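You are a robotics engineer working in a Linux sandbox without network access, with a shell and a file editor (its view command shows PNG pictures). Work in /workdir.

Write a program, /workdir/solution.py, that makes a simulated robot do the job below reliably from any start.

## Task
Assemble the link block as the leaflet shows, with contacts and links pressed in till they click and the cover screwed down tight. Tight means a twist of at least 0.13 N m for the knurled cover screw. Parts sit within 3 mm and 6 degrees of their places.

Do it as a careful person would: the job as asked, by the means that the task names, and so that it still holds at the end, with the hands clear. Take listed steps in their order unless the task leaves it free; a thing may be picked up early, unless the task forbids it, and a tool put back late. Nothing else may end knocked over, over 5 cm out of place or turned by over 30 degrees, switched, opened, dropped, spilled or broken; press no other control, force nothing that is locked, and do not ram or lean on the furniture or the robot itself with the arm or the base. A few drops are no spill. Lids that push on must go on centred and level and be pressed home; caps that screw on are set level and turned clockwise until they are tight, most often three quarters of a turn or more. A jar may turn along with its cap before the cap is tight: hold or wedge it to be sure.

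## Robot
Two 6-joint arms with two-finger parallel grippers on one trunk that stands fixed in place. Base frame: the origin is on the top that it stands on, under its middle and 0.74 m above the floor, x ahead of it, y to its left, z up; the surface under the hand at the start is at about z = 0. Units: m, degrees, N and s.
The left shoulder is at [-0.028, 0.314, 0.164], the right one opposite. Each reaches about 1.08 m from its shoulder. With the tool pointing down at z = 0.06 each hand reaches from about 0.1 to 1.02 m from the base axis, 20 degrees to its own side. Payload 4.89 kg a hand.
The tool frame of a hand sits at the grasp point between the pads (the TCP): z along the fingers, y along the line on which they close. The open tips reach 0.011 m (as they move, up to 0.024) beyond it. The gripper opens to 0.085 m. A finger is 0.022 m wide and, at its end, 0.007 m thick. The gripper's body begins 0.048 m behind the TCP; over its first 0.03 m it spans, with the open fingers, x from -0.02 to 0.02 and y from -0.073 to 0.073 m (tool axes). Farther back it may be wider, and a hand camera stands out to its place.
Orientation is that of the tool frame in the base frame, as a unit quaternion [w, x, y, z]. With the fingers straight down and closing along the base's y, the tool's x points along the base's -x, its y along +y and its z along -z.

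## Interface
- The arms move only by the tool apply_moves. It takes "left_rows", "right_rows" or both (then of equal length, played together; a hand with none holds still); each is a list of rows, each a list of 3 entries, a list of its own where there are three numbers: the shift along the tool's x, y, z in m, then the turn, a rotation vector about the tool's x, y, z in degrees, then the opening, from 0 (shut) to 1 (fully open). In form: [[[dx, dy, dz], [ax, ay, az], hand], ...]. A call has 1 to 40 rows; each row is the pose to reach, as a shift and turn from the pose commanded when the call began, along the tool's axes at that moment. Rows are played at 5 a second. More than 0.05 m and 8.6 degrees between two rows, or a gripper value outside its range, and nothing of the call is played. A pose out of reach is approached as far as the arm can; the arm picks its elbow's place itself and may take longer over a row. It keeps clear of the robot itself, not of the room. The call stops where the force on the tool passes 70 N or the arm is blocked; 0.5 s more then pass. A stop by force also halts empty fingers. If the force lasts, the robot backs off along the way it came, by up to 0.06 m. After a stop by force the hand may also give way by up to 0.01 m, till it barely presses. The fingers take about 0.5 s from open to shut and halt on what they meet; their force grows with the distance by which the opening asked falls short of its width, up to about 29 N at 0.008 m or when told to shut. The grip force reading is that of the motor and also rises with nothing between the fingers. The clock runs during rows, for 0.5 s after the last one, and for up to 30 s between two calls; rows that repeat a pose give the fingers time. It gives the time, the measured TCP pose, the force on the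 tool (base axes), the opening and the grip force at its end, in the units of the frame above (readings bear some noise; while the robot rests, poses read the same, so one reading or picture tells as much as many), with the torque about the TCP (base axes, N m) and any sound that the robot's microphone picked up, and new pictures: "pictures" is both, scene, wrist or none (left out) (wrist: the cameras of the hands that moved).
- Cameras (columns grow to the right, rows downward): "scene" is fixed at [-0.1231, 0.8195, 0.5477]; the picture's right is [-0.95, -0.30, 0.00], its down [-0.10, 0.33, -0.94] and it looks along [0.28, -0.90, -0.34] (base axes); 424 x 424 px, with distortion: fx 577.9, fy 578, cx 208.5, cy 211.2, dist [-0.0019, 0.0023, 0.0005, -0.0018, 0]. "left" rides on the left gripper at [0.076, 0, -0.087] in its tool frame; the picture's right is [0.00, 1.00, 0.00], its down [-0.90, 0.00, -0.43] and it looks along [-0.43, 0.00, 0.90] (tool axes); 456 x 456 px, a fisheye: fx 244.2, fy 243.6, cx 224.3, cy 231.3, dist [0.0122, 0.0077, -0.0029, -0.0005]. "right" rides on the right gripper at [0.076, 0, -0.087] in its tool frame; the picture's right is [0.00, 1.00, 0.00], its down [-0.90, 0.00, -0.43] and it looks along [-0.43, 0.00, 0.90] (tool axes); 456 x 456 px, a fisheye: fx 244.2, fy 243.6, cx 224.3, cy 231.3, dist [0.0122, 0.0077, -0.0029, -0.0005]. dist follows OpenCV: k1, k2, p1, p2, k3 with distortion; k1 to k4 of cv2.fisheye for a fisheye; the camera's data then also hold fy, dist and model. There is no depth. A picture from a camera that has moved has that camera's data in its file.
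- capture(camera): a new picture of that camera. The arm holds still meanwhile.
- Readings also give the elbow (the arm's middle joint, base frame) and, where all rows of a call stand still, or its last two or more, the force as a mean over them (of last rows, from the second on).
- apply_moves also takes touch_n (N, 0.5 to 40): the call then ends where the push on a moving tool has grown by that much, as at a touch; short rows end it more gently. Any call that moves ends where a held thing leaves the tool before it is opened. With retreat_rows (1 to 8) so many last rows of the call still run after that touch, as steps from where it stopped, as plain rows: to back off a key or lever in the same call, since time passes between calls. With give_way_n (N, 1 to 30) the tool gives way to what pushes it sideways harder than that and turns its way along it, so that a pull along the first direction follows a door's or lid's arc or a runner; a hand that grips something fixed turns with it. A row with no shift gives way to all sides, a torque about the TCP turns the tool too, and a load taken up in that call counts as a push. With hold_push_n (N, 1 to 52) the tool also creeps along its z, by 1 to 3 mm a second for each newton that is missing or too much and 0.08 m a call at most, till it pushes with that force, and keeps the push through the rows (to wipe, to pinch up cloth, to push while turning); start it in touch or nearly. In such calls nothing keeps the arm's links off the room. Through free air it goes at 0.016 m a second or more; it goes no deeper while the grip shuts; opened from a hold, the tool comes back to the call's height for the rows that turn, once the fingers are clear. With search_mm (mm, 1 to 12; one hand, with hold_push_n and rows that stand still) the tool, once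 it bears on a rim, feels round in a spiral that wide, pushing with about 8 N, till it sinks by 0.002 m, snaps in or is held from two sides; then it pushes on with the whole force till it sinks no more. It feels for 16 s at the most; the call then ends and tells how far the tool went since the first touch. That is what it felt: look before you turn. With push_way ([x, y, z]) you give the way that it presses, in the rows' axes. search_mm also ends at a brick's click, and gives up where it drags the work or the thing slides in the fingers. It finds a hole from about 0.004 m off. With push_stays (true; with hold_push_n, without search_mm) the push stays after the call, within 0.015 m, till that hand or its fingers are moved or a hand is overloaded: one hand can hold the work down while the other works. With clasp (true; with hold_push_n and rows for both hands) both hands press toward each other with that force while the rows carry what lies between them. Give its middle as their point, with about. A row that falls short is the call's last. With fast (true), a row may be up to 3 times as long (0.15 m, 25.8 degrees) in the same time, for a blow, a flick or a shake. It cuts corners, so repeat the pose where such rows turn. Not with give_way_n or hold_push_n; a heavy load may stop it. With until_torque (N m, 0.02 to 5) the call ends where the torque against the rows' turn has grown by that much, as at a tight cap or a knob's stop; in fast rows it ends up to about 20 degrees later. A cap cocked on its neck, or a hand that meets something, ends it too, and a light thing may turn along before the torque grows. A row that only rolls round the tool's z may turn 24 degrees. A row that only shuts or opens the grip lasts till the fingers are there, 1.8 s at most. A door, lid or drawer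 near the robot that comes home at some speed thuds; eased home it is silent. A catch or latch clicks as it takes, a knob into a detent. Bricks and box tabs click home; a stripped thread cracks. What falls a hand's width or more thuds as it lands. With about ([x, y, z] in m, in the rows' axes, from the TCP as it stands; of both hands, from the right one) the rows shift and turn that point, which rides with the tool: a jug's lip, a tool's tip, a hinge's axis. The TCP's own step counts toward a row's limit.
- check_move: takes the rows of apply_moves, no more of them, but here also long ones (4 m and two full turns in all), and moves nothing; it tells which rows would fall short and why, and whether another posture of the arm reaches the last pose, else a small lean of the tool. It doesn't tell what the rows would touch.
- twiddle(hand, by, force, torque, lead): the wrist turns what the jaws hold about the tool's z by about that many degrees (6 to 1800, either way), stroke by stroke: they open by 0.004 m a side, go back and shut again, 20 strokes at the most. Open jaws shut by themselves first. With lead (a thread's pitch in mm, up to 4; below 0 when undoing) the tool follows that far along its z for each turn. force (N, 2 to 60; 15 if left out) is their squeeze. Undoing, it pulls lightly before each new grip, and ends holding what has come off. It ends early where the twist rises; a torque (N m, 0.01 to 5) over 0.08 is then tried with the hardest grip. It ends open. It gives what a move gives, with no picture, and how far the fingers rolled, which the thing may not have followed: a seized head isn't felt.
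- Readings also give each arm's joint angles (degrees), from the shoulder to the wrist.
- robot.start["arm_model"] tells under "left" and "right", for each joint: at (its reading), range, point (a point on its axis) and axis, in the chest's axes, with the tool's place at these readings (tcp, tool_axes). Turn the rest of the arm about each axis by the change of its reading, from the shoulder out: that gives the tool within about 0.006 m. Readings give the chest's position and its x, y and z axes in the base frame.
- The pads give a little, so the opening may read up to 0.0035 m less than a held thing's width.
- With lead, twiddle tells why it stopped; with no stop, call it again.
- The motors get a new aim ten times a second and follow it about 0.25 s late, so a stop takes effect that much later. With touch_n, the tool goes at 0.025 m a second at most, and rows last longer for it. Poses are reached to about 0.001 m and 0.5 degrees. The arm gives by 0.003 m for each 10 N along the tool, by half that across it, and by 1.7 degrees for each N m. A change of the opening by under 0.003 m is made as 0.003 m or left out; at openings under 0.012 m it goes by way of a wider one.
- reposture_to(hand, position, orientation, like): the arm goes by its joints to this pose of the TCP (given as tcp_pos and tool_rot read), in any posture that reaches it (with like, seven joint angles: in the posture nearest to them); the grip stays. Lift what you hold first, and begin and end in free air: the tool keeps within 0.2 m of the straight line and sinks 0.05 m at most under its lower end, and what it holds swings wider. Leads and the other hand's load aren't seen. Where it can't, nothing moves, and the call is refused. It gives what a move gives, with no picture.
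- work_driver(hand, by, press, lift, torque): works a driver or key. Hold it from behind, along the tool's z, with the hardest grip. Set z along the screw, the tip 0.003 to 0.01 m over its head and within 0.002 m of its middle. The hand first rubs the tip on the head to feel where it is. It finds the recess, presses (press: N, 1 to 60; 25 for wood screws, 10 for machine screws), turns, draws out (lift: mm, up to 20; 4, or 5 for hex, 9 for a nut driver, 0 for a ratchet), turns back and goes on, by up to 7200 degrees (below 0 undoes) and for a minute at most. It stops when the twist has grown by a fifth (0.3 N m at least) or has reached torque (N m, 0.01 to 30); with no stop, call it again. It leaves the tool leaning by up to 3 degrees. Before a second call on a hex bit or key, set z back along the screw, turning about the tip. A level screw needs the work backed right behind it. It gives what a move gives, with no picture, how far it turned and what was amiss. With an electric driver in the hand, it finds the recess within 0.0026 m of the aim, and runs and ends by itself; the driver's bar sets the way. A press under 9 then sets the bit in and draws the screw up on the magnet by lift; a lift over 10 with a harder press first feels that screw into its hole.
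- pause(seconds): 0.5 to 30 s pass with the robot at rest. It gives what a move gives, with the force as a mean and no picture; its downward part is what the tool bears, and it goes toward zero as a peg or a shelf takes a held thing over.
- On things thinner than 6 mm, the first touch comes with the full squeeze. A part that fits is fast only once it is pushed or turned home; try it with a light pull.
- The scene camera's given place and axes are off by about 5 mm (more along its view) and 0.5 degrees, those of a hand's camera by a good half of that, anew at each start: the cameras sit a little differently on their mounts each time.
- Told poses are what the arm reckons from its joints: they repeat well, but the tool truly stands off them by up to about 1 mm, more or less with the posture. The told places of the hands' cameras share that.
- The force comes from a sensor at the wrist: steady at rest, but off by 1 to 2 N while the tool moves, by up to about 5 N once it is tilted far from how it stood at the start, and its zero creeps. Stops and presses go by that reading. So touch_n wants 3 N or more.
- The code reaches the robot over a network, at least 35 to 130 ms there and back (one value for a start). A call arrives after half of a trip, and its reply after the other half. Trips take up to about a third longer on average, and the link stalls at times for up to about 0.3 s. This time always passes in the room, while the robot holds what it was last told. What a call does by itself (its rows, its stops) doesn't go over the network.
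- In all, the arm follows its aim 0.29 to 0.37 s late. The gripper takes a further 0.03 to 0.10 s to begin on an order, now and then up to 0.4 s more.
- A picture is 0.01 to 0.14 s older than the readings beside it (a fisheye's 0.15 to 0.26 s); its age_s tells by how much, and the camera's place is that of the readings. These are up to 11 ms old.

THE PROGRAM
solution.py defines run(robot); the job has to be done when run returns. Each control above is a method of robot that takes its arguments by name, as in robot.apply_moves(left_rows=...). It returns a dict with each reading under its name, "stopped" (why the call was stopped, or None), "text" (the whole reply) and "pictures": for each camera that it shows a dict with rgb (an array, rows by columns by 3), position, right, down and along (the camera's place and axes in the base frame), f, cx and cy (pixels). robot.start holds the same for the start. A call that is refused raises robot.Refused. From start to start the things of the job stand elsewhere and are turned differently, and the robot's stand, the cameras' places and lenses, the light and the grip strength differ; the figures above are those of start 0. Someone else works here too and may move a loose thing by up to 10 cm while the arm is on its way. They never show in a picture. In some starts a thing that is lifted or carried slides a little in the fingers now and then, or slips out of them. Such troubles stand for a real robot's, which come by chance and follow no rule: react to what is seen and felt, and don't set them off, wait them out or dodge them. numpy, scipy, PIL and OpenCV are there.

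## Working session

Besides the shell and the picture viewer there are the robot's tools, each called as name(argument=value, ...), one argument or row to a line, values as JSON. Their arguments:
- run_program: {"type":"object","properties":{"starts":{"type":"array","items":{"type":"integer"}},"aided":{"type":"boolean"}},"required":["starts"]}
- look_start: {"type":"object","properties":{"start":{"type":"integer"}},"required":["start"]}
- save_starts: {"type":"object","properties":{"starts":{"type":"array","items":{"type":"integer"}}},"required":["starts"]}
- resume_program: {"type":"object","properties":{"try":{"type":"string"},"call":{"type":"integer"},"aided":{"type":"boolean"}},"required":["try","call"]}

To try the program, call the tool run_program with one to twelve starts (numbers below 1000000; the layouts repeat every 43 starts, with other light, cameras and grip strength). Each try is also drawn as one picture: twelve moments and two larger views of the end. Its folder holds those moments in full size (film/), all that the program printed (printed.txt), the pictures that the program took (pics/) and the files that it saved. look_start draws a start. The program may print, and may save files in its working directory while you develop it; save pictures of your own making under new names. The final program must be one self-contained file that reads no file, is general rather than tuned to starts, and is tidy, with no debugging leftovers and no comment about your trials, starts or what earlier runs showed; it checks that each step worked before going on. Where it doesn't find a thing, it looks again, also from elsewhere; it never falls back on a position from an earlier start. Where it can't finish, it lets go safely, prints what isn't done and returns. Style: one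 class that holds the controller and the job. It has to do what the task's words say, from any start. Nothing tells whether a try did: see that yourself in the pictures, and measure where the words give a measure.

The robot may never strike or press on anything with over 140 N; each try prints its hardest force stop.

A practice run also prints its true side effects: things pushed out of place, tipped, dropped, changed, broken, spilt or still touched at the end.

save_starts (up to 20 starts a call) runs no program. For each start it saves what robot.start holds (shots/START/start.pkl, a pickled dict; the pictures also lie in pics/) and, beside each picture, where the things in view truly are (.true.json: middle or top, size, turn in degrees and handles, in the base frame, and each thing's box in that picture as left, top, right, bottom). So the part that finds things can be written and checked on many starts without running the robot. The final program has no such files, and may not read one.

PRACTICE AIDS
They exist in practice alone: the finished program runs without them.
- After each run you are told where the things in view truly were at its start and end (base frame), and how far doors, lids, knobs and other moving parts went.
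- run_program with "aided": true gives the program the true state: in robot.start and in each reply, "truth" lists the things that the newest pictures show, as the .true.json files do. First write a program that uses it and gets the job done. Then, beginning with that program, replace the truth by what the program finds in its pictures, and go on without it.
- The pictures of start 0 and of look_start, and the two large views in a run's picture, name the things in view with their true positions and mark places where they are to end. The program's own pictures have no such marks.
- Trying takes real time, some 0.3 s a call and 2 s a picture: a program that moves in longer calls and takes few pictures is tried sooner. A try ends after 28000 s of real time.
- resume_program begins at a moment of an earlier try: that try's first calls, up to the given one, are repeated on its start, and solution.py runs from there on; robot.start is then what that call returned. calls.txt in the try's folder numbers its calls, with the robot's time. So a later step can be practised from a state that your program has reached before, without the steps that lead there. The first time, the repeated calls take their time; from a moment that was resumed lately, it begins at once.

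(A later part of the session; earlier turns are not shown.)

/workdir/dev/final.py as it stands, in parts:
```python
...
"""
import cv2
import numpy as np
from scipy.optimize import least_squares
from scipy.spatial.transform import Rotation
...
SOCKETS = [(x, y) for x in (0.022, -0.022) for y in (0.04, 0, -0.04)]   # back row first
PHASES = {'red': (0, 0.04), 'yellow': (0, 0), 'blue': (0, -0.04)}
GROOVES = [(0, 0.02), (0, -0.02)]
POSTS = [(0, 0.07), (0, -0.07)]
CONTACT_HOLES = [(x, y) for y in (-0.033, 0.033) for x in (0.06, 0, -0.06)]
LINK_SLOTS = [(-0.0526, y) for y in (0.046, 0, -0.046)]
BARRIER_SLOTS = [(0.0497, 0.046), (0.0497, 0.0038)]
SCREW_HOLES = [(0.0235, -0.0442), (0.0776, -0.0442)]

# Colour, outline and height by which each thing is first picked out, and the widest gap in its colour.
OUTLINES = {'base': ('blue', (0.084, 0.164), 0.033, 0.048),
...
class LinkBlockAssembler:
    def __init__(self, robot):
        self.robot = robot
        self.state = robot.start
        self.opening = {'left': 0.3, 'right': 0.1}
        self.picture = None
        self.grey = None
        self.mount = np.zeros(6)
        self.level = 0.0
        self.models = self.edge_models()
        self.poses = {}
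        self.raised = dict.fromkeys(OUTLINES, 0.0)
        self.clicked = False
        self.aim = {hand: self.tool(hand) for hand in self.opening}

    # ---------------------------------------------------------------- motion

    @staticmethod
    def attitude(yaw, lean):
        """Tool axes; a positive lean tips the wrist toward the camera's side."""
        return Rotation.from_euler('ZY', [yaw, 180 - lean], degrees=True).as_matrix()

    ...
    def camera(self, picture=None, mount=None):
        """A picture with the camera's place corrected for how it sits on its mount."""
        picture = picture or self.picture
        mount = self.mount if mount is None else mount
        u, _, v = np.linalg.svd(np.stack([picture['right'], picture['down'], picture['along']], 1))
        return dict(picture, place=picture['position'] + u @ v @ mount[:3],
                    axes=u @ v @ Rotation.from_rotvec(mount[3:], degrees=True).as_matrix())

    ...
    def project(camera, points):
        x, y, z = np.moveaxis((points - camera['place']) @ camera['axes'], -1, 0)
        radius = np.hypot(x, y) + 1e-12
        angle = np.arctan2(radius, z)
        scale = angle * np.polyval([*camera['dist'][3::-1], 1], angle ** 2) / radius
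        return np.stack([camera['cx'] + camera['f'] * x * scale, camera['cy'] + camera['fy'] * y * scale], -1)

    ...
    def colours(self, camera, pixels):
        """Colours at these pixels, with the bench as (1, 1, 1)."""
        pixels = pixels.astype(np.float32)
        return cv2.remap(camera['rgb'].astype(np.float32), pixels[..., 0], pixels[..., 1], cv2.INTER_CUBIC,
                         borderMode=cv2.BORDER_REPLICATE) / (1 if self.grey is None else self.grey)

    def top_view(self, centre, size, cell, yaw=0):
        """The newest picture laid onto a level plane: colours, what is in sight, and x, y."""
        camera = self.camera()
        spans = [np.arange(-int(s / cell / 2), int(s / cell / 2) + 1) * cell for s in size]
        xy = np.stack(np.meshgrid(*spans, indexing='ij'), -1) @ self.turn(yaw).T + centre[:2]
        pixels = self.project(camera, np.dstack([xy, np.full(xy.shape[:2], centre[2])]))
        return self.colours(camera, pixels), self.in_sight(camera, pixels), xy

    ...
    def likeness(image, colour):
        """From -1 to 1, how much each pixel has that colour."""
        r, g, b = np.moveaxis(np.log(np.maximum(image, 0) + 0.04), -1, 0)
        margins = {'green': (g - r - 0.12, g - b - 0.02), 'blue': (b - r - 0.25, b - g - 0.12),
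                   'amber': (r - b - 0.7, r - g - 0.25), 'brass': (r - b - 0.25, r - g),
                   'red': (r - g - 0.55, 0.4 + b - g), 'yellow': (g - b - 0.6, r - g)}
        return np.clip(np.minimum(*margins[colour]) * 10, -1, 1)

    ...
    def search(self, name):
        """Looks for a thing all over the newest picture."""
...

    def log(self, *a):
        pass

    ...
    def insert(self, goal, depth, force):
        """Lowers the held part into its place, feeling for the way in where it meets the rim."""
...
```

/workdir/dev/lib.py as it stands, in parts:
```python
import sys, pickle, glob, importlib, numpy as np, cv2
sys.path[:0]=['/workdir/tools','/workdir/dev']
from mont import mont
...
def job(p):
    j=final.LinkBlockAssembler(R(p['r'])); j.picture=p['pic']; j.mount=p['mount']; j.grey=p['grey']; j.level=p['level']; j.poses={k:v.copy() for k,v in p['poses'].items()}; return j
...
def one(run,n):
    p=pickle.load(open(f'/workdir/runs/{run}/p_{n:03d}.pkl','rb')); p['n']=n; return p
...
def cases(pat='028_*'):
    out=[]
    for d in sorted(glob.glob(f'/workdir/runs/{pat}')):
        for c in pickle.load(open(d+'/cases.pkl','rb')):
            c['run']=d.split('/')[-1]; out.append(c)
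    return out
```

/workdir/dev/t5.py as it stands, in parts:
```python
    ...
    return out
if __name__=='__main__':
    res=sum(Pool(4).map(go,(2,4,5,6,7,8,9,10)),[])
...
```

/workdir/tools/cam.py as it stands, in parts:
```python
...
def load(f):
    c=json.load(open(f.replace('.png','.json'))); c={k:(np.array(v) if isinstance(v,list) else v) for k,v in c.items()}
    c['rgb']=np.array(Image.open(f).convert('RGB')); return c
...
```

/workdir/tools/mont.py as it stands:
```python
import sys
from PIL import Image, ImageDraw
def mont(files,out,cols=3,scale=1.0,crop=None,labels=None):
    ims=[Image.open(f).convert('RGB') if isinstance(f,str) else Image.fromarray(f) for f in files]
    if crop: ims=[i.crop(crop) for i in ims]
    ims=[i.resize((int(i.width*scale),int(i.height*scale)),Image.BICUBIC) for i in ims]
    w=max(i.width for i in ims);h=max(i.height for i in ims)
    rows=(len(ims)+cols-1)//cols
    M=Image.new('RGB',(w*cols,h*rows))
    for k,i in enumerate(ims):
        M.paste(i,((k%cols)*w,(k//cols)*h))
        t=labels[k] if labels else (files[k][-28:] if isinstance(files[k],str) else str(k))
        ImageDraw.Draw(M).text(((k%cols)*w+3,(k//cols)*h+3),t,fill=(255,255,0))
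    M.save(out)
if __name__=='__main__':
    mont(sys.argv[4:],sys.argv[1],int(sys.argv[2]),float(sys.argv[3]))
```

View /workdir/v/a.png

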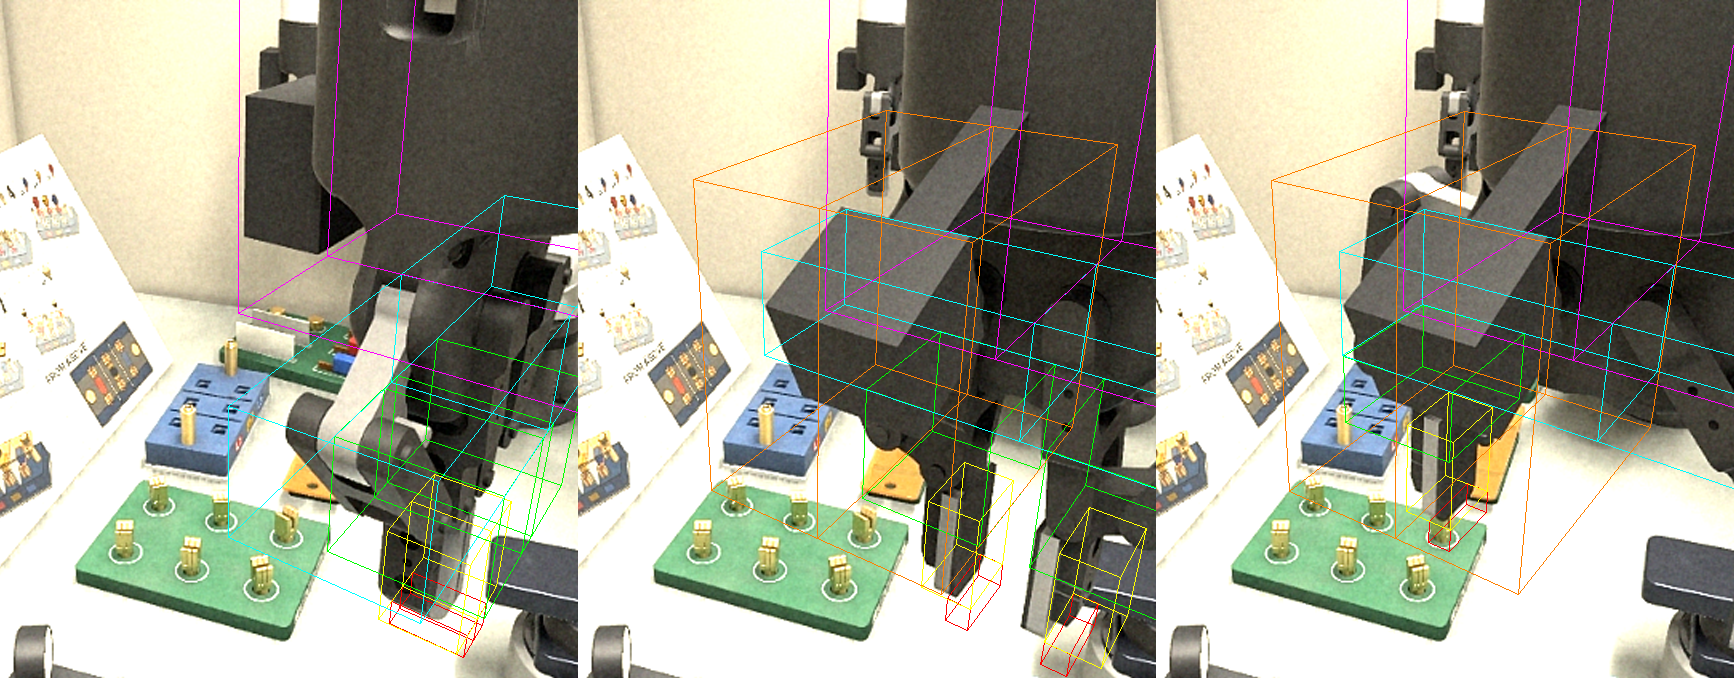

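```bash
cd /workdir; grep -H "      held" runs/02[01]_*/log.txt | sed 's/runs.//; s/.log.txt: *held//' | python3 -c "
import sys,re
for l in sys.stdin:
    m=re.search(r'\[(.*)\] yaw (\S+) tilt (\S+)',l)
    if not m: continue
    v=[float(x) for x in m.group(1).split()]
    if 'cover' in l and 'screw' not in l: base=-3
    elif 'screw' in l: base=3
    else: base=5.5
    if abs(v[2]-base)>2.6 or float(m.group(3))>2: print(l.strip())
" | head -40; grep -h "left the tool" runs/02[01]_*/log.txt | cut -c1-330 | head -3; grep -n "twiddle\|fit_screw" runs/021_start2/log.txt | tail -22 | cut -c1-420
```

```text
020_start10 blue blade link [ 5.9  0.1 15.1] yaw -70. tilt 5.
020_start10 white phase barrier [1.5 1.3 9.8] yaw -72. tilt 0.
020_start10 white phase barrier [4.6 0.3 9.2] yaw -71. tilt 0.
020_start10 knurled cover screw [0.3 0.3 2.8] yaw 149. tilt 20.
020_start10 knurled cover screw [-0.   0.1  2.5] yaw 150. tilt 20.
020_start10 knurled cover screw [-0.4  0.5  2.3] yaw 150. tilt 20.
020_start10 knurled cover screw [ 1.  -0.4  2.9] yaw 59. tilt 20.
020_start2 white phase barrier [-0.1 -0.3 10.9] yaw -99. tilt 0.
020_start2 white phase barrier [ 0.9 -0.1 11. ] yaw -99. tilt 0.
020_start2 knurled cover screw [1.9 0.1 2.7] yaw 148. tilt 21.
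020_start2 knurled cover screw [ 2.  -0.1  3.4] yaw 148. tilt 21.
020_start2 knurled cover screw [ 2.7 -0.2  2.6] yaw 149. tilt 20.
020_start2 knurled cover screw [1.8 0.6 2.6] yaw 59. tilt 20.
020_start4 white phase barrier [-2.3 -0.2 10.6] yaw -88. tilt 0.
020_start4 white phase barrier [ 0.7  0.3 11. ] yaw -90. tilt 0.
020_start4 knurled cover screw [0.1 0.3 2.8] yaw 42. tilt 3.
020_start4 knurled cover screw [1.4 1.2 3.8] yaw 62. tilt 5.
020_start4 knurled cover screw [0.3 0.8 3.5] yaw 149. tilt 20.
020_start4 knurled cover screw [0.9 0.3 3.7] yaw 149. tilt 21.
020_start4 knurled cover screw [0.8 0.8 4.2] yaw 149. tilt 21.
020_start4 knurled cover screw [1.4 0.6 4. ] yaw 59. tilt 20.
020_start5 red blade link [ 2.4  0.  12.3] yaw -81. tilt 0.
020_start5 blue blade link [0.9 0.1 8.6] yaw -80. tilt 1.
020_start5 white phase barrier [-0.   0.1 10.7] yaw -81. tilt 0.
020_start5 white phase barrier [ 2.3  0.1 10.8] yaw -81. tilt 0.
020_start5 knurled cover screw [-0.  -0.2  4.5] yaw 150. tilt 21.
020_start5 knurled cover screw [ 0.2 -0.8  3.6] yaw 150. tilt 21.
020_start5 knurled cover screw [ 0.1 -0.8  4.9] yaw 150. tilt 21.
020_start5 knurled cover screw [-0.6  0.1  4.9] yaw 60. tilt 21.
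020_start6 yellow blade link [ 5.2  0.8 10.3] yaw -90. tilt 0.
020_start6 white phase barrier [-0.9  0.1 10.6] yaw -90. tilt 0.
020_start6 white phase barrier [-1.5  0.3 10.3] yaw -90. tilt 0.
020_start6 knurled cover screw [2.  0.2 2.8] yaw 40. tilt 3.
020_start6 knurled cover screw [1.7 0.6 3.2] yaw 151. tilt 20.
020_start6 knurled cover screw [2.4 0.2 3.2] yaw 151. tilt 20.
020_start6 knurled cover screw [2.1 0.3 3.4] yaw 151. tilt 20.
020_start6 knurled cover screw [2.4 0.9 2.8] yaw 61. tilt 20.
020_start7 white phase barrier [-0.3  0.3 10.4] yaw -100. tilt 0.
020_start7 white phase barrier [ 1.4  0.  10.2] yaw -100. tilt 0.
020_start7 knurled cover screw [0.4 0.5 3.6] yaw 149. tilt 20.
#41 t92.3 move<rise<take [212.1 -71.  124.8] F [ 0.6  0.3 -0.9] o 0. 31.4  ['stopped in row 5 (left hand): the held thing left the tool; the commanded pose is now the measured one']
#79 t150.2 move<rise<take [379.4  10.8 119.1] F [ 0.1 -0.5  0.9] o 0. 30.3  ['stopped in row 4 (left hand): the held thing left the tool; the commanded pose is now the measured one']
#108 t200.9 move<rise<take [259.    9.  123.7] F [0.1 0.5 0.2] o 0. 30.1  ['stopped in row 5 (left hand): the held thing left the tool; the commanded pose is now the measured one']
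343:#256 t511.1 fingers<fit_screw<g [ 352.7 -181.2   86. ] F [ 1.4 -0.3 -0.2] o 0.0303 0.1  
347:#259 t517.3 move<fit_screw<g [ 353.  -180.6  100.4] F [0.9 0.5 0.1] o 0.0303 0.1  
348:#260 t519.3 feel<lower<fit_screw [ 353.  -180.8   82.6] F [ 1.2  0.5 -0.2] o 0.0303 0. {'touch_n': 6} 
349:#261 t571.1 fit_screw<g<DEV_ENTRY [ 352.2 -180.5   80.9] F [1.2 0.1 0. ] o 0.0297 0.1 {'hand': 'left', 'by': 900, 'force': 15, 'lead': 1.0, 'torque': 0.17} ['fingers rolled: 900.0', 'strokes: 6']
350:#262 t630.9 fit_screw<g<DEV_ENTRY [ 351.9 -180.4   77.4] F [ 1.3 -0.3 -0.2] o 0.0297 0.1 {'hand': 'left', 'by': 900, 'force': 15, 'lead': 1.0, 'torque': 0.17} ['fingers rolled: 900.0', 'strokes: 6']
351:#263 t676.4 fit_screw<g<DEV_ENTRY [ 352.6 -180.    76. ] F [ 1.1  0.2 -0.2] o 0.0297 0. {'hand': 'left', 'by': 900, 'force': 15, 'lead': 1.0, 'torque': 0.17} ['fingers rolled: 420.0', 'strokes: 5', 'stopped: the twist at the wrist rose to the torque asked for']
352:#264 t677.8 move<rise<fit_screw [ 352.4 -180.   110.2] F [ 1.4  0.  -0.5] o 0.0297 0.  
353:#265 t680.3 move<press<fit_screw [ 351.6 -181.    97.9] F [0.9 0.1 0. ] o 0. 22.6  
356:#267 t684.2 move<press<fit_screw [ 352.  -181.2   98.1] F [ 0.6 -0.3 -0.7] o 0. 22.3  
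362:#272 t690.9 move<take<fit_screw [ 335.8 -492.4   69.6] F [ 1.6 -0.4  0. ] o 0.036 0.1  
364:#274 t695.9 fingers<take<fit_screw [ 336.  -492.3   20.9] F [1.1 0.  0.5] o 0.0201 28.2  
365:#275 t698.0 feel<take<fit_screw [ 335.9 -492.3   40.6] F [ 1.3 -0.5 -0.8] o 0.0201 27.8 {'touch_n': 15} 
371:#279 t704.6 move<insert<fit_screw [ 329.2 -318.3   92.9] F [ 1.2 -1.   0.2] o 0.0201 28.1  
374:#281 t707.7 fingers<fit_screw<g [ 330.  -318.9   83.9] F [ 1.2 -0.7  0.5] o 0.0303 0.1  
378:#284 t714.2 move<fit_screw<g [ 330.  -319.1   99.6] F [ 1.2  0.1 -0.3] o 0.0303 0.2  
379:#285 t716.1 feel<lower<fit_screw [ 329.9 -319.1   82.5] F [1.3 0.  0. ] o 0.0303 0.1 {'touch_n': 6} 
380:#286 t767.9 fit_screw<g<DEV_ENTRY [ 330.  -318.2   81.1] F [ 1.4  0.2 -0.4] o 0.0297 0.1 {'hand': 'left', 'by': 900, 'force': 15, 'lead': 1.0, 'torque': 0.17} ['fingers rolled: 900.0', 'strokes: 6']
381:#287 t828.3 fit_screw<g<DEV_ENTRY [ 329.6 -318.4   78.4] F [ 1.5  0.  -0.4] o 0.0297 0. {'hand': 'left', 'by': 900, 'force': 15, 'lead': 1.0, 'torque': 0.17} ['fingers rolled: 900.0', 'strokes: 6']
382:#288 t863.8 fit_screw<g<DEV_ENTRY [ 329.7 -318.3   77.3] F [ 1.5 -0.1 -0.7] o 0.0297 0. {'hand': 'left', 'by': 900, 'force': 15, 'lead': 1.0, 'torque': 0.17} ['fingers rolled: 323.0', 'strokes: 4', 'stopped: the twist at the wrist rose to the torque asked for']
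383:#289 t865.1 move<rise<fit_screw [ 329.9 -318.4  110.5] F [ 1.4  0.  -1.2] o 0.0297 0.1  
384:#290 t867.5 move<press<fit_screw [ 329.3 -318.5   97.6] F [ 1.4 -0.3 -0.2] o 0. 22.4  
387:#292 t871.1 move<press<fit_screw [ 329.2 -318.5   97.7] F [ 1.5  0.4 -1.1] o 0. 23.1  
```

```bash
cd /workdir; cp dev/final.py dev/final_v2.py; cat > /tmp/ed.py <<'E'
import re
s=open('/workdir/dev/final.py').read()
s=s.replace('''import cv2
import numpy as np
''','''from types import SimpleNamespace

import cv2
import numpy as np
''')
s=s.replace('''# Colour, outline and height by which''','''# Shapes, as solids stacked on the z axis: size in x and y, bottom, top, and whether it is round.
SHAPES = {'contact': [(0.012, 0.012, 0, 0.018, 1), (0.013, 0.0165, 0.018, 0.04, 0)],
          'link': [(0.064, 0.003, 0, 0.015, 0), (0.024, 0.014, 0.013, 0.03, 0)],
          'barrier': [(0.076, 0.003, 0, 0.042, 0)],
          'screw': [(0.006, 0.006, 0, 0.009, 1), (0.014, 0.014, 0.009, 0.0125, 1), (0.02, 0.02, 0.0125, 0.0235, 1)],
          'post': [(0.0135, 0.0135, 0.033, 0.073, 1)],
          'base': [(0.084, 0.164, 0, 0.033, 0)],
          'cover': [(0.054, 0.164, 0.022, 0.026, 0), (0.018, 0.018, 0.026, 0.041, 1)],
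          'contact tray': [(0.186, 0.130, 0, 0.016, 0)],
          'link tray': [(0.201, 0.136, 0, 0.016, 0)]}
TRAY_TOP = 0.016
# How high the foot of each kind of part stands in its tray and in the block.
FEET = {'contact': (0.004, 0.011), 'link': (0.008, 0.035), 'barrier': (0.006, 0.025), 'screw': (0.006, 0.0625)}

# Colour, outline and height by which''')
s=s.replace('''        self.clicked = False
        self.aim = ''','''        self.clicked = False
        self.parts = [SimpleNamespace(kind=kind, tray=tray, slot=slot, place=place, fitted=False)
                      for kind, tray, slots, places in (('contact', 'contact tray', CONTACT_HOLES, SOCKETS),
                                                        ('link', 'link tray', LINK_SLOTS, PHASES.values()),
                                                        ('barrier', 'link tray', BARRIER_SLOTS, GROOVES),
                                                        ('screw', 'link tray', SCREW_HOLES, POSTS))
                      for slot, place in zip(slots, places)]
        self.random = np.random.default_rng(0)
        self.aim = ''')
s=s.replace('''    def log(self, *a):
''','''    # ------------------------------------------------------ parts that went astray

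    @staticmethod
    def corners(kind):
        """The corners of each solid of a shape, eight round for a round one."""
        angles = np.radians(np.arange(22.5, 360, 45))
        outlines = np.array([[-1, -1], [-1, 1], [1, 1], [1, -1]] * 2), 1.04 * np.c_[np.cos(angles), np.sin(angles)]
        return np.array([[(*(point * (x, y) / 2), z) for point in outlines[shape] for z in (bottom, top)]
                         for x, y, bottom, top, shape in SHAPES[kind]])

    def frame(self, name, at=(0, 0), z=0):
        """The axes and origin of a shape that stands upright on a thing."""
        spot = self.spot(name, at, z)
        return Rotation.from_euler('z', spot[3], degrees=True).as_matrix(), spot[:3]

    def solids(self, kind, frame):
        return list(self.corners(kind) @ frame[0].T + frame[1])

    def things(self, *names):
        return [solid for name in names if name in self.poses for solid in self.solids(name, self.frame(name))]

    def standing(self, but):
        """The solids of the posts and of all parts but one."""
        solids = [self.solids('post', self.frame('base', at)) for at in POSTS]
        for part in self.parts:
            if part is not but and part.tray in self.poses:
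                thing, at = ('base', part.place) if part.fitted else (part.tray, part.slot)
                solids.append(self.solids(part.kind, self.frame(thing, at, FEET[part.kind][part.fitted])))
        return sum(solids, [])

    @staticmethod
    def paint(image, outlines, value):
        """Fills the hull of each set of (row, column) points."""
        for points in outlines:
            hull = cv2.convexHull(np.rint(points[:, ::-1] * 16).astype(np.int32))
            cv2.fillConvexPoly(image, hull, value, shift=4)
        return image

    def relief(self, solids):
        """A function that gives the height of these solids under any points."""
        heights, corner = np.full((1000, 1100), self.level, np.float32), np.array([-0.1, -0.7])
        for solid in sorted(solids, key=lambda solid: solid[:, 2].max()):
            self.paint(heights, [(solid[:, :2] - corner) * 1000], float(solid[:, 2].max()))

        def height(points):
            cells = np.clip(np.rint((points[..., :2] - corner) * 1000).astype(int), 0, (999, 1099))
            return heights[cells[..., 0], cells[..., 1]]
        return height

    def evidence(self, part, centre, size, cell):
        """Where the newest picture shows the part's colours (1), others (-1) or may hide it (0).

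        Also gives a function that finds points in that map."""
        image, shown, xy = self.top_view(np.r_[centre[:2], TRAY_TOP], size, cell)
        eye = self.camera()['place']

        def cells(points):
            spread = (eye[2] - TRAY_TOP) / (eye[2] - points[..., 2:])
            return (eye[:2] + (points[..., :2] - eye[:2]) * spread - xy[0, 0]) / cell

        def covered(solids, margin):
            mask = self.paint(np.zeros(shown.shape, np.uint8), map(cells, solids), 1)
            return cv2.dilate(mask, np.ones((2 * round(margin / cell) + 1,) * 2)) > 0

        image = cv2.GaussianBlur(image, (0, 0), 0.7)
        hidden = self.standing(part) + self.things('cover')
        if part.kind == 'barrier':
            tint = np.ptp(np.log(np.maximum(image, 0) + 0.04), axis=-1)
            light = image.mean(-1)
            around = cv2.morphologyEx(light, cv2.MORPH_OPEN, np.ones((int(0.06 / cell),) * 2))
            backed = covered(self.things('base', 'contact tray', 'link tray'), 0)
            score = np.clip(np.minimum(2 - tint * 10, np.where(backed, light * 10 - 2, light / around * 5 - 7)), -1, 1)
            score[~backed] = np.maximum(score[~backed], -0.3)
        else:
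            score = self.likeness(image, 'metal')
            if part.kind == 'link':
                score = np.maximum(score, self.likeness(image, 'blue') * ~covered(self.things('base'), 0.003))
        return (score * (shown & ~covered(hidden, 0.002))).astype(np.float32), cells, xy

    def settle(self, part, views, guess):
        """Fits a part's silhouette to several views; gives its frame and how well it fits."""
        middle = np.array([0, 0, SHAPES[part.kind][-1][3] / 2])
        corners = self.corners(part.kind) - middle
        ground = self.relief(self.things('base', 'contact tray', 'link tray', 'cover'))
        slot = self.spot(part.tray, part.slot, FEET[part.kind][0])[:3]
        area = 2 * np.ptp(corners, axis=1)[:, 0] @ np.ptp(corners, axis=1)[:, 2] / 0.0006 ** 2

        def rate(poses):
            axes = Rotation.from_rotvec(poses[:, 3:]).as_matrix()
            points = np.einsum('nij,skj->nski', axes, corners) + poses[:, None, None, :3]
            floor = ground(points)
            gap = (points[..., 2] - floor).min((1, 2))
            slotted = np.linalg.norm((poses[:, :3] - axes @ middle - slot)[:, :2], axis=1) < 0.006
            gap = np.where(slotted, np.minimum(points[..., 2].min((1, 2)) - slot[2], np.maximum(gap, 0)), gap)
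            points[..., 2] = np.maximum(points[..., 2], np.minimum(floor, self.level + TRAY_TOP))
            return np.sum([[cv2.sumElems(score * self.paint(np.zeros(score.shape, np.uint8), outlines, 1))[0]
                            for outlines in cells(points)] for score, cells, _ in views], 0) / area \\
                - 0.1 * np.tanh(np.abs(gap) / 0.004)

        poses = np.c_[self.random.normal(0, 0.005, (1500, 3)) + guess, Rotation.random(1500, self.random).as_rotvec()]
        scores = rate(poses)
        for count, size in zip(np.geomspace(40, 3, 24).astype(int), np.geomspace(1, 0.05, 24)):
            parents = np.repeat(poses[np.argsort(-scores)[:count]], 14, 0)
            steps = self.random.normal(0, size, (count, 14, 6)) * (self.random.random((count, 14, 6)) < 0.5)
            steps[:, 0] = 0
            steps = steps.reshape(-1, 6)
            turns = Rotation.from_rotvec(parents[:, 3:]) * Rotation.from_rotvec(steps[:, 3:] * 0.5)
            children = np.c_[parents[:, :3] + steps[:, :3] * 0.005, turns.as_rotvec()]
            marks = rate(children).reshape(count, 14)
            poses, scores = children.reshape(count, 14, 6)[np.arange(count), marks.argmax(1)], marks.max(1)
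        best = poses[scores.argmax()]
        axes = Rotation.from_rotvec(best[3:]).as_matrix()
        return (axes, best[:3] - axes @ middle), scores.max()

    def log(self, *a):
''')
s=s.replace("""'brass': (r - b - 0.25, r - g),""","""'brass': (r - b - 0.25, r - g),
                   'metal': (r - b - 0.45, r - g),""")
open('/workdir/dev/final.py','w').write(s)
E
python3 /tmp/ed.py; cat > dev/t6.py <<'E'
import sys,time; sys.path.insert(0,'/workdir/dev')
from lib import *
from multiprocessing import Pool
C=cases()
KIND={'fork':('contact',0),'screw':('screw',11),'blade':('link',6),'barrier':('barrier',9)}
def setup(i):
    c=C[i]; kind,k0=KIND[c['name']]; ps=[one(c['run'],n) for n in c['pics']]; j=job(ps[0]); j.poses=c['poses']; part=j.parts[k0+c['key']]
    extra=[]
    for d in C[:i]:
        if d['run']==c['run'] and d['name'] in KIND:
            q=j.parts[KIND[d['name']][1]+d['key']]; q.tray='gone'
            if d['name']==c['name'] or c['name']!='barrier': extra.append(d)
    try: F=pickle.load(open('/tmp/frames.pkl','rb'))
    except Exception: F={}
    add=sum([j.solids(KIND[d['name']][0],F[C.index(d)]) for d in extra if C.index(d) in F],[])
    st=j.standing; j.standing=lambda but: st(but)+add
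    return c,ps,j,part
def go(i):
    cv2.setNumThreads(1)
    c,ps,j,part=setup(i); t=c['truth']; guess=np.array(t['centre'])+np.random.default_rng(i).normal(0,0.003,3); views=[]
    t0=time.time(); size=2*np.abs(j.corners(part.kind)).max()+0.04
    for p in ps[1:]:
        j.picture=p['pic']; views.append(j.evidence(part,guess,(size,size),0.0006))
    fr,q=j.settle(part,views,guess); mid=fr[1]+fr[0][:,2]*SHAPES[part.kind][-1][3]/2
    ims=[]
    for (score,cells,_),p in zip(views,ps[1:]):
        j.picture=p['pic']; im=np.clip(j.top_view(np.r_[guess[:2],0.016],(size,size),0.0006)[0]*150,0,255).astype(np.uint8).copy()
        im[score==0]//=2; im[...,2]=np.where(score>0,200,im[...,2])
        m=j.paint(np.zeros(score.shape,np.uint8),cells(np.array(j.solids(part.kind,fr))),1)
        im[(m>0)&(cv2.erode(m,np.ones((3,3)))==0)]=255; n=im.shape[0]//6; ims.append(cv2.resize(im[n:-n,n:-n],(110,110)))
    while len(ims)<3: ims.append(ims[0]*0)
    tilt=np.degrees(np.arccos(fr[0][2,2]))
    return i,fr,np.hstack(ims),f"{i} {part.kind} err {((mid-t['centre'])*1e3).round(1)} tilt {tilt:.0f}/{t['tilt']} q {q:.2f} {time.time()-t0:.1f}s"
if __name__=='__main__':
    idx=[int(a) for a in sys.argv[1:]] or [i for i,c in enumerate(C) if c['name'] in KIND]
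    out=Pool(2).map(go,idx,1)
    if len(sys.argv)==1: pickle.dump({o[0]:o[1] for o in out},open('/tmp/frames.pkl','wb'))
    for o in out: print(o[3])
    mont([o[2] for o in out],'/workdir/v/a.png',5,1.0 if len(idx)>15 else 1.15,labels=[str(o[0]) for o in out])
E
rm -f /tmp/frames.pkl; time python3 dev/t6.py
```

```text
0 contact err [  8.9   2.1 -17.5] tilt 170/90 q 0.13 0.6s
1 contact err [ 0.7 -2.3 -5.6] tilt 7/18 q -0.02 0.6s
2 contact err [-0.3 -1.6 -5.4] tilt 101/90 q 0.03 0.5s
3 screw err [-0.3 -0.2  0.1] tilt 84/90 q 1.29 0.5s
4 screw err [3.5 0.3 0.5] tilt 152/60 q 1.33 0.5s
5 link err [-1.1 -0.3  0.6] tilt 1/0 q 0.87 0.5s
6 link err [-1.9 -2.5  1.4] tilt 69/90 q 1.18 0.5s
7 barrier err [-1.   2.   1.6] tilt 5/0 q 0.87 0.5s
9 contact err [  6.5   0.7 -19.6] tilt 8/90 q -0.02 0.6s
10 contact err [  0.3   3.6 -17.7] tilt 145/90 q 0.19 0.6s
11 contact err [  4.2  -6.  -18.3] tilt 159/90 q 0.24 0.5s
12 screw err [0.6 0.5 0.1] tilt 72/60 q 1.52 0.5s
13 screw err [ 0.1 -1.1 -8.4] tilt 172/180 q 1.04 0.5s
14 link err [-1.   0.8  0.4] tilt 89/90 q 1.69 0.5s
15 link err [-0.   4.1  4.5] tilt 45/50 q 2.04 0.5s
16 barrier err [-0.9  2.   0.7] tilt 9/3 q 0.73 0.5s
18 contact err [ 2.6 -2.5 -4.1] tilt 112/90 q 0.36 0.6s
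19 contact err [  6.3  -2.6 -13.6] tilt 150/90 q 0.37 0.6s
20 contact err [  2.2  -6.2 -13.5] tilt 144/90 q 0.35 0.6s
21 screw err [ 1.  -1.7  0.4] tilt 80/90 q 1.53 0.6s
22 screw err [ 0.8 -5.2  0.3] tilt 86/90 q 0.41 0.2s
23 link err [ 1.4 -0.8  0.9] tilt 90/90 q 1.65 0.5s
24 link err [0.7 1.7 4.5] tilt 102/90 q 1.65 0.5s
25 barrier err [0.6 0.3 1.2] tilt 94/90 q 1.59 0.5s
27 contact err [  9.2  -1.4 -17.5] tilt 167/90 q 0.19 0.6s
28 contact err [ 1.   2.  -9.5] tilt 126/90 q 0.08 0.5s
29 contact err [  6.6   2.8 -16.3] tilt 152/90 q 0.18 0.6s
30 screw err [ 0.5 -2.8 -1.4] tilt 37/0 q 1.21 0.6s
31 screw err [1.9 6.9 3.8] tilt 118/90 q -0.00 0.6s
32 link err [ 0.2  1.8 -0.8] tilt 121/121 q 1.44 0.5s
33 link err [-0.3  1.9 -0.8] tilt 97/90 q 1.66 0.5s
34 barrier err [ 0.4  3.3 -0.2] tilt 179/4 q 0.71 0.5s
36 contact err [ 1.9 -1.6 -4.6] tilt 98/90 q 0.30 0.6s
37 contact err [  4.1  -8.5 -17.9] tilt 156/90 q 0.26 0.6s
38 contact err [ 2.2 -2.7 -5.1] tilt 110/90 q 0.20 0.6s
39 screw err [ 0.  -4.4 -0.1] tilt 87/90 q 1.00 0.5s
40 screw err [-7.5 11.5  3.2] tilt 132/180 q 1.76 0.5s
41 link err [ 1.6 -1.  -0.2] tilt 175/176 q 0.49 0.5s
42 link err [ 1.  -1.9 -0.1] tilt 83/90 q 1.45 0.5s
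43 barrier err [2.4 1.7 1.6] tilt 31/25 q 1.36 0.5s
45 contact err [ 1.5  1.1 -1. ] tilt 179/0 q -0.01 0.6s
46 contact err [  5.6  -1.8 -16.1] tilt 151/90 q 0.29 0.6s
47 contact err [ 0.8  0.8 -6.1] tilt 94/90 q 0.23 0.6s
48 screw err [ 0.4 -0.3 -2.3] tilt 61/90 q 1.40 0.6s
49 screw err [-0.2  0.2 -2.2] tilt 111/90 q 1.11 0.5s
50 link err [ 0.7  1.2 -1. ] tilt 90/90 q 1.62 0.5s
51 link err [-0.3  1.2 -0.8] tilt 89/90 q 1.80 0.5s
52 barrier err [ 0.   4.4 -0.3] tilt 86/90 q 1.39 0.5s
real	0m14.444s
user	0m27.172s
sys	0m0.279s
```

View /workdir/v/a.png

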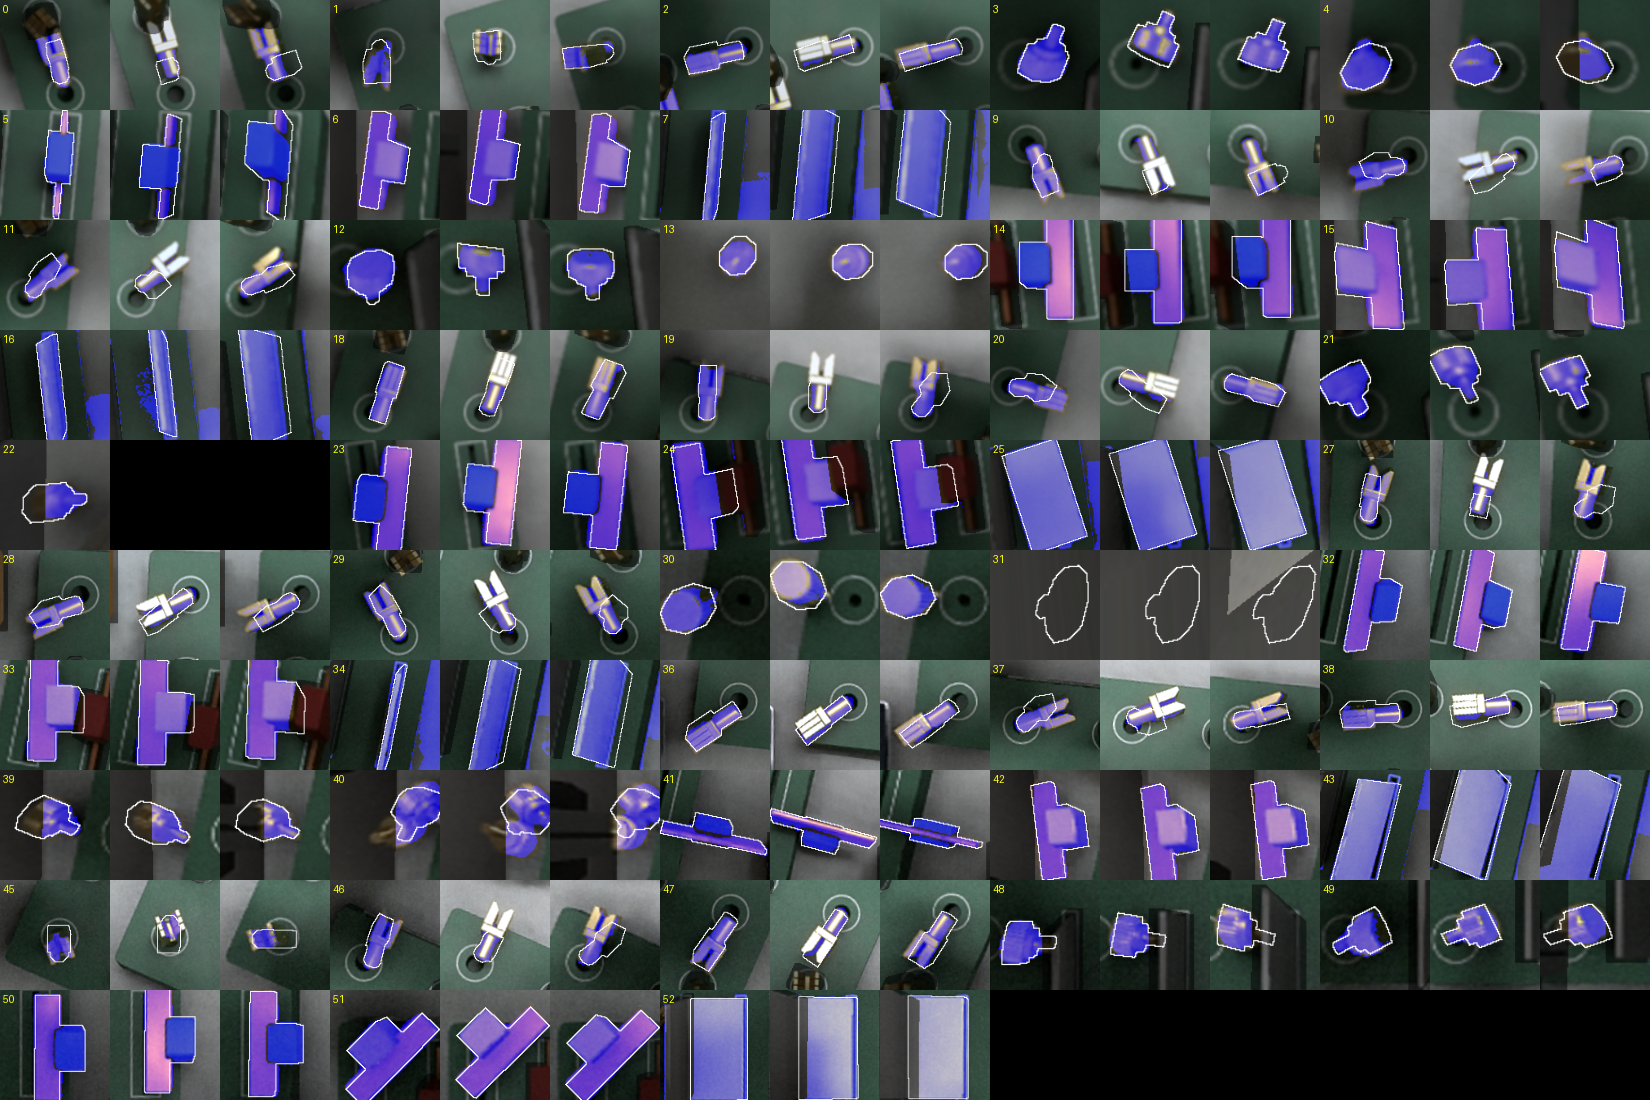

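```bash
cd /workdir; cat > /tmp/a.py <<'E'
import sys; sys.path.insert(0,'/workdir/dev')
from t6 import *
for i in (0,9,19,27,37,46,13,39,42):
    c,ps,j,part=setup(i); t=c['truth']; g=np.array(t['centre'])
    for p in ps[2:3]:
        j.picture=p['pic']; im,sh,xy=j.top_view(g,(0.1,0.1),0.0006); raw=im*j.grey
        d=np.linalg.norm(xy-g[:2],axis=-1); L=im.mean(-1)
        a=raw[d<0.02]; a=a[np.argsort(-a.mean(1))]; b=raw[(d>0.03)&sh]; b=b[np.argsort(-b.mean(1))]
        print(i,'grey',j.grey.round(),'part',a[50].round(),a[300].round(),a[700].round(),a[1000].round(),'| out',b[300].round(),b[2000].round())
# wall colour
for i in (6,39,42,51):
    c,ps,j,part=setup(i); j.picture=ps[1]['pic']; cam=j.camera()
    for pt in ([0.3,-0.54,0.03],[0.2,-0.54,0.05]):
        col=j.colours(cam,j.project(cam,np.array([[pt]])))[0,0]; r,g,b=np.log(col+0.04); print(i,col,r-b,r-g)
E
python3 /tmp/a.py
```

```text
0 grey [174. 169. 161.] part [260. 260. 248.] [255. 255. 252.] [233. 232. 204.] [171. 153. 111.] | out [166. 166. 160.] [140. 140. 132.]
9 grey [149. 139. 118.] part [255. 255. 254.] [255. 254. 242.] [230. 220. 182.] [170. 162. 127.] | out [168. 161. 139.] [142. 134. 114.]
19 grey [143. 140. 134.] part [236. 236. 232.] [232. 232. 220.] [203. 199. 190.] [162. 159. 147.] | out [165. 164. 157.] [162. 161. 155.]
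27 grey [142. 132. 113.] part [248. 245. 238.] [247. 244. 228.] [205. 196. 175.] [142. 113.  58.] | out [136. 130. 111.] [117. 110.  97.]
37 grey [136. 130. 117.] part [262. 260. 246.] [255. 255. 248.] [236. 228. 199.] [165. 160. 136.] | out [185. 181. 165.] [180. 176. 159.]
46 grey [131. 131. 126.] part [239. 234. 226.] [232. 232. 225.] [206. 201. 185.] [154. 151. 139.] | out [164. 164. 159.] [157. 158. 153.]
13 grey [149. 139. 118.] part [154. 121.  66.] [134. 102.  51.] [112.  91.  54.] [112.  86.  45.] | out [125. 113.  92.] [115. 108.  90.]
39 grey [136. 130. 117.] part [169. 142.  97.] [125. 100.  54.] [81. 76. 70.] [75. 74. 65.] | out [ 94. 100.  87.] [85. 81. 73.]
42 grey [136. 130. 117.] part [157. 123.  48.] [165. 123.  22.] [162. 119.  21.] [157. 115.  16.] | out [ 94. 104.  88.] [82. 79. 71.]
6 [0.1 0.1 0.1] 0.02577722 0.00319767
6 [0.62 0.61 0.58] 0.067807734 0.019453585
39 [0.61 0.58 0.55] 0.09229717 0.044062674
39 [0.14 0.13 0.12] 0.13550007 0.03549254
42 [0.55 0.54 0.49] 0.097533345 0.017876148
42 [0.68 0.66 0.63] 0.073037714 0.028437585
51 [0.6  0.56 0.54] 0.08917612 0.05204189
51 [0.33 0.33 0.32] 0.015995622 -0.0002655983
```

```bash
cd /workdir; cat > /tmp/ed.py <<'E'
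s=open('/workdir/dev/final.py').read()
s=s.replace("""'brass': (r - b - 0.25, r - g),
                   'metal': (r - b - 0.45, r - g),""","""'brass': (r - b - 0.25, r - g),""")
s=s.replace("""        if part.kind == 'barrier':
            tint = np.ptp(np.log(np.maximum(image, 0) + 0.04), axis=-1)
            light = image.mean(-1)
""","""        light = image.mean(-1)
        if part.kind == 'barrier':
            tint = np.ptp(np.log(np.maximum(image, 0) + 0.04), axis=-1)
""")
s=s.replace("""            score = self.likeness(image, 'metal')
""","""            score = np.maximum(self.likeness(image, 'brass'), np.clip(light * 10 - 14.5, -1, 1))
            score = cv2.morphologyEx(score, cv2.MORPH_CLOSE, np.ones((int(0.005 / cell),) * 2))
""")
s=s.replace("""            return np.sum([[cv2.sumElems(score * self.paint(np.zeros(score.shape, np.uint8), outlines, 1))[0]
                            for outlines in cells(points)] for score, cells, _ in views], 0) / area \\
                - 0.1 * np.tanh(np.abs(gap) / 0.004)
""","""            match = np.mean([[cv2.sumElems(score * self.paint(np.zeros(score.shape, np.uint8), outlines, 1))[0]
                              for outlines in cells(points)] for score, cells, _ in views], 0) / area
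            flat = np.exp((np.abs(axes[:, 2]).max(1) - 1) / 0.005)
            return match - 0.08 * np.tanh(np.abs(gap) / 0.004) + 15 * np.minimum(gap, 0) + 0.03 * flat
""")
s=s.replace("area = 2 * np.ptp","area = np.ptp")
s=s.replace("(1500, 3)) + guess, Rotation.random(1500,","(3000, 3)) + guess, Rotation.random(3000,").replace("np.geomspace(40, 3, 24).astype(int), np.geomspace(1, 0.05, 24)","np.geomspace(100, 4, 30).astype(int), np.geomspace(1, 0.05, 30)")
open('/workdir/dev/final.py','w').write(s)
E
python3 /tmp/ed.py; python3 dev/t6.py >/dev/null; python3 dev/t6.py | awk '{printf "%s | ", $0; if (NR%2==0) print ""}' | sed 's/contact/c/g; s/barrier/b/g; s/screw/s/g; s/link/l/g; s/err//g; s/tilt//g'
```

```text
0 c  [-1.   0.1  1. ]  89/90 q 1.04 1.3s | 1 c  [ 0.6 -0.4 -3.1]  11/18 q 0.45 1.3s | 
2 c  [-0.3 -0.2 -1.2]  90/90 q 0.92 1.3s | 3 s  [-0.1  0.6 -0.1]  91/90 q 1.31 1.3s | 
4 s  [-0.3  0.8  0.6]  62/60 q 1.22 1.3s | 5 l  [-1.  -0.   0.9]  0/0 q 0.64 1.2s | 
6 l  [-0.9  1.   0.1]  90/90 q 0.87 1.3s | 7 b  [-0.9  1.9  1.8]  5/0 q 0.59 1.2s | 
9 c  [ 0.  -0.2 -1.7]  90/90 q 1.13 1.4s | 10 c  [-0.1  2.1 -1.1]  88/90 q 1.09 1.4s | 
11 c  [ 0.7  0.3 -1.2]  89/90 q 1.11 1.3s | 12 s  [1.3 1.3 0.7]  71/60 q 1.18 1.3s | 
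13 s  [ 0.1  0.8 -0.2]  178/180 q 1.06 1.4s | 14 l  [-0.6  2.2  0.6]  89/90 q 1.18 1.3s | 
15 l  [0.5 4.3 4.2]  41/50 q 1.43 1.3s | 16 b  [-0.9  1.9  1.2]  171/3 q 0.49 1.2s | 
18 c  [ 1.9 -1.  -0.6]  90/90 q 1.17 1.3s | 19 c  [ 1.8 -0.8 -1.9]  88/90 q 1.10 1.3s | 
20 c  [ 2.2 -0.8 -0.7]  89/90 q 1.24 1.3s | 21 s  [ 1.5 -1.2  0.6]  86/90 q 1.27 1.3s | 
22 s  [ 1.2 -3.  -0. ]  89/90 q 1.12 0.5s | 23 l  [ 1.5 -0.3  1.5]  91/90 q 1.15 1.2s | 
24 l  [1.5 0.4 2.6]  96/90 q 1.12 1.2s | 25 b  [0.7 0.2 1.1]  87/90 q 1.08 1.1s | 
27 c  [ 0.5  1.9 -0.3]  91/90 q 1.03 1.3s | 28 c  [ 0.9  2.6 -0.5]  89/90 q 1.13 1.3s | 
29 c  [ 1.9  2.6 -0.5]  89/90 q 1.02 1.3s | 30 s  [ 1.  -1.3 -0.4]  24/0 q 1.43 1.3s | 
31 s  [ 2.9 12.4 -0.9]  90/90 q 0.03 1.3s | 32 l  [0.3 2.1 0.4]  127/121 q 1.00 1.2s | 
33 l  [ 0.1  2.3 -0.4]  92/90 q 1.15 1.2s | 34 b  [ 0.6  3.4 -0.3]  179/4 q 0.51 1.1s | 
36 c  [ 2.6 -1.1 -0.4]  89/90 q 1.20 1.3s | 37 c  [ 2.3 -1.8 -1. ]  89/90 q 1.08 1.3s | 
38 c  [ 2.3 -1.  -1.1]  90/90 q 1.08 1.3s | 39 s  [ 1.2 -2.2 -0.2]  93/90 q 1.04 1.2s | 
40 s  [-16.9  13.2  -1.8]  44/180 q 1.38 1.3s | 41 l  [ 2.1 -0.5 -0.6]  178/176 q 0.44 1.2s | 
42 l  [ 1.9 -0.5  0.3]  91/90 q 1.08 1.2s | 43 b  [ 1.7 -0.4  0.7]  25/25 q 0.91 1.1s | 
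45 c  [ 0.6  2.  -1. ]  1/0 q 0.32 1.3s | 46 c  [ 1.1  1.1 -2.1]  89/90 q 1.09 1.3s | 
47 c  [ 1.2  1.8 -0.8]  87/90 q 1.08 1.3s | 48 s  [ 1.   2.3 -1.4]  89/90 q 1.13 1.2s | 
49 s  [ 0.8 -0.2 -2.7]  90/90 q 1.06 1.2s | 50 l  [ 0.7  1.7 -0.5]  90/90 q 1.14 1.2s | 
51 l  [ 0.3  2.3 -0.4]  91/90 q 1.26 1.1s | 52 b  [ 0.1  4.2 -0.8]  89/90 q 0.96 1.1s | 
```

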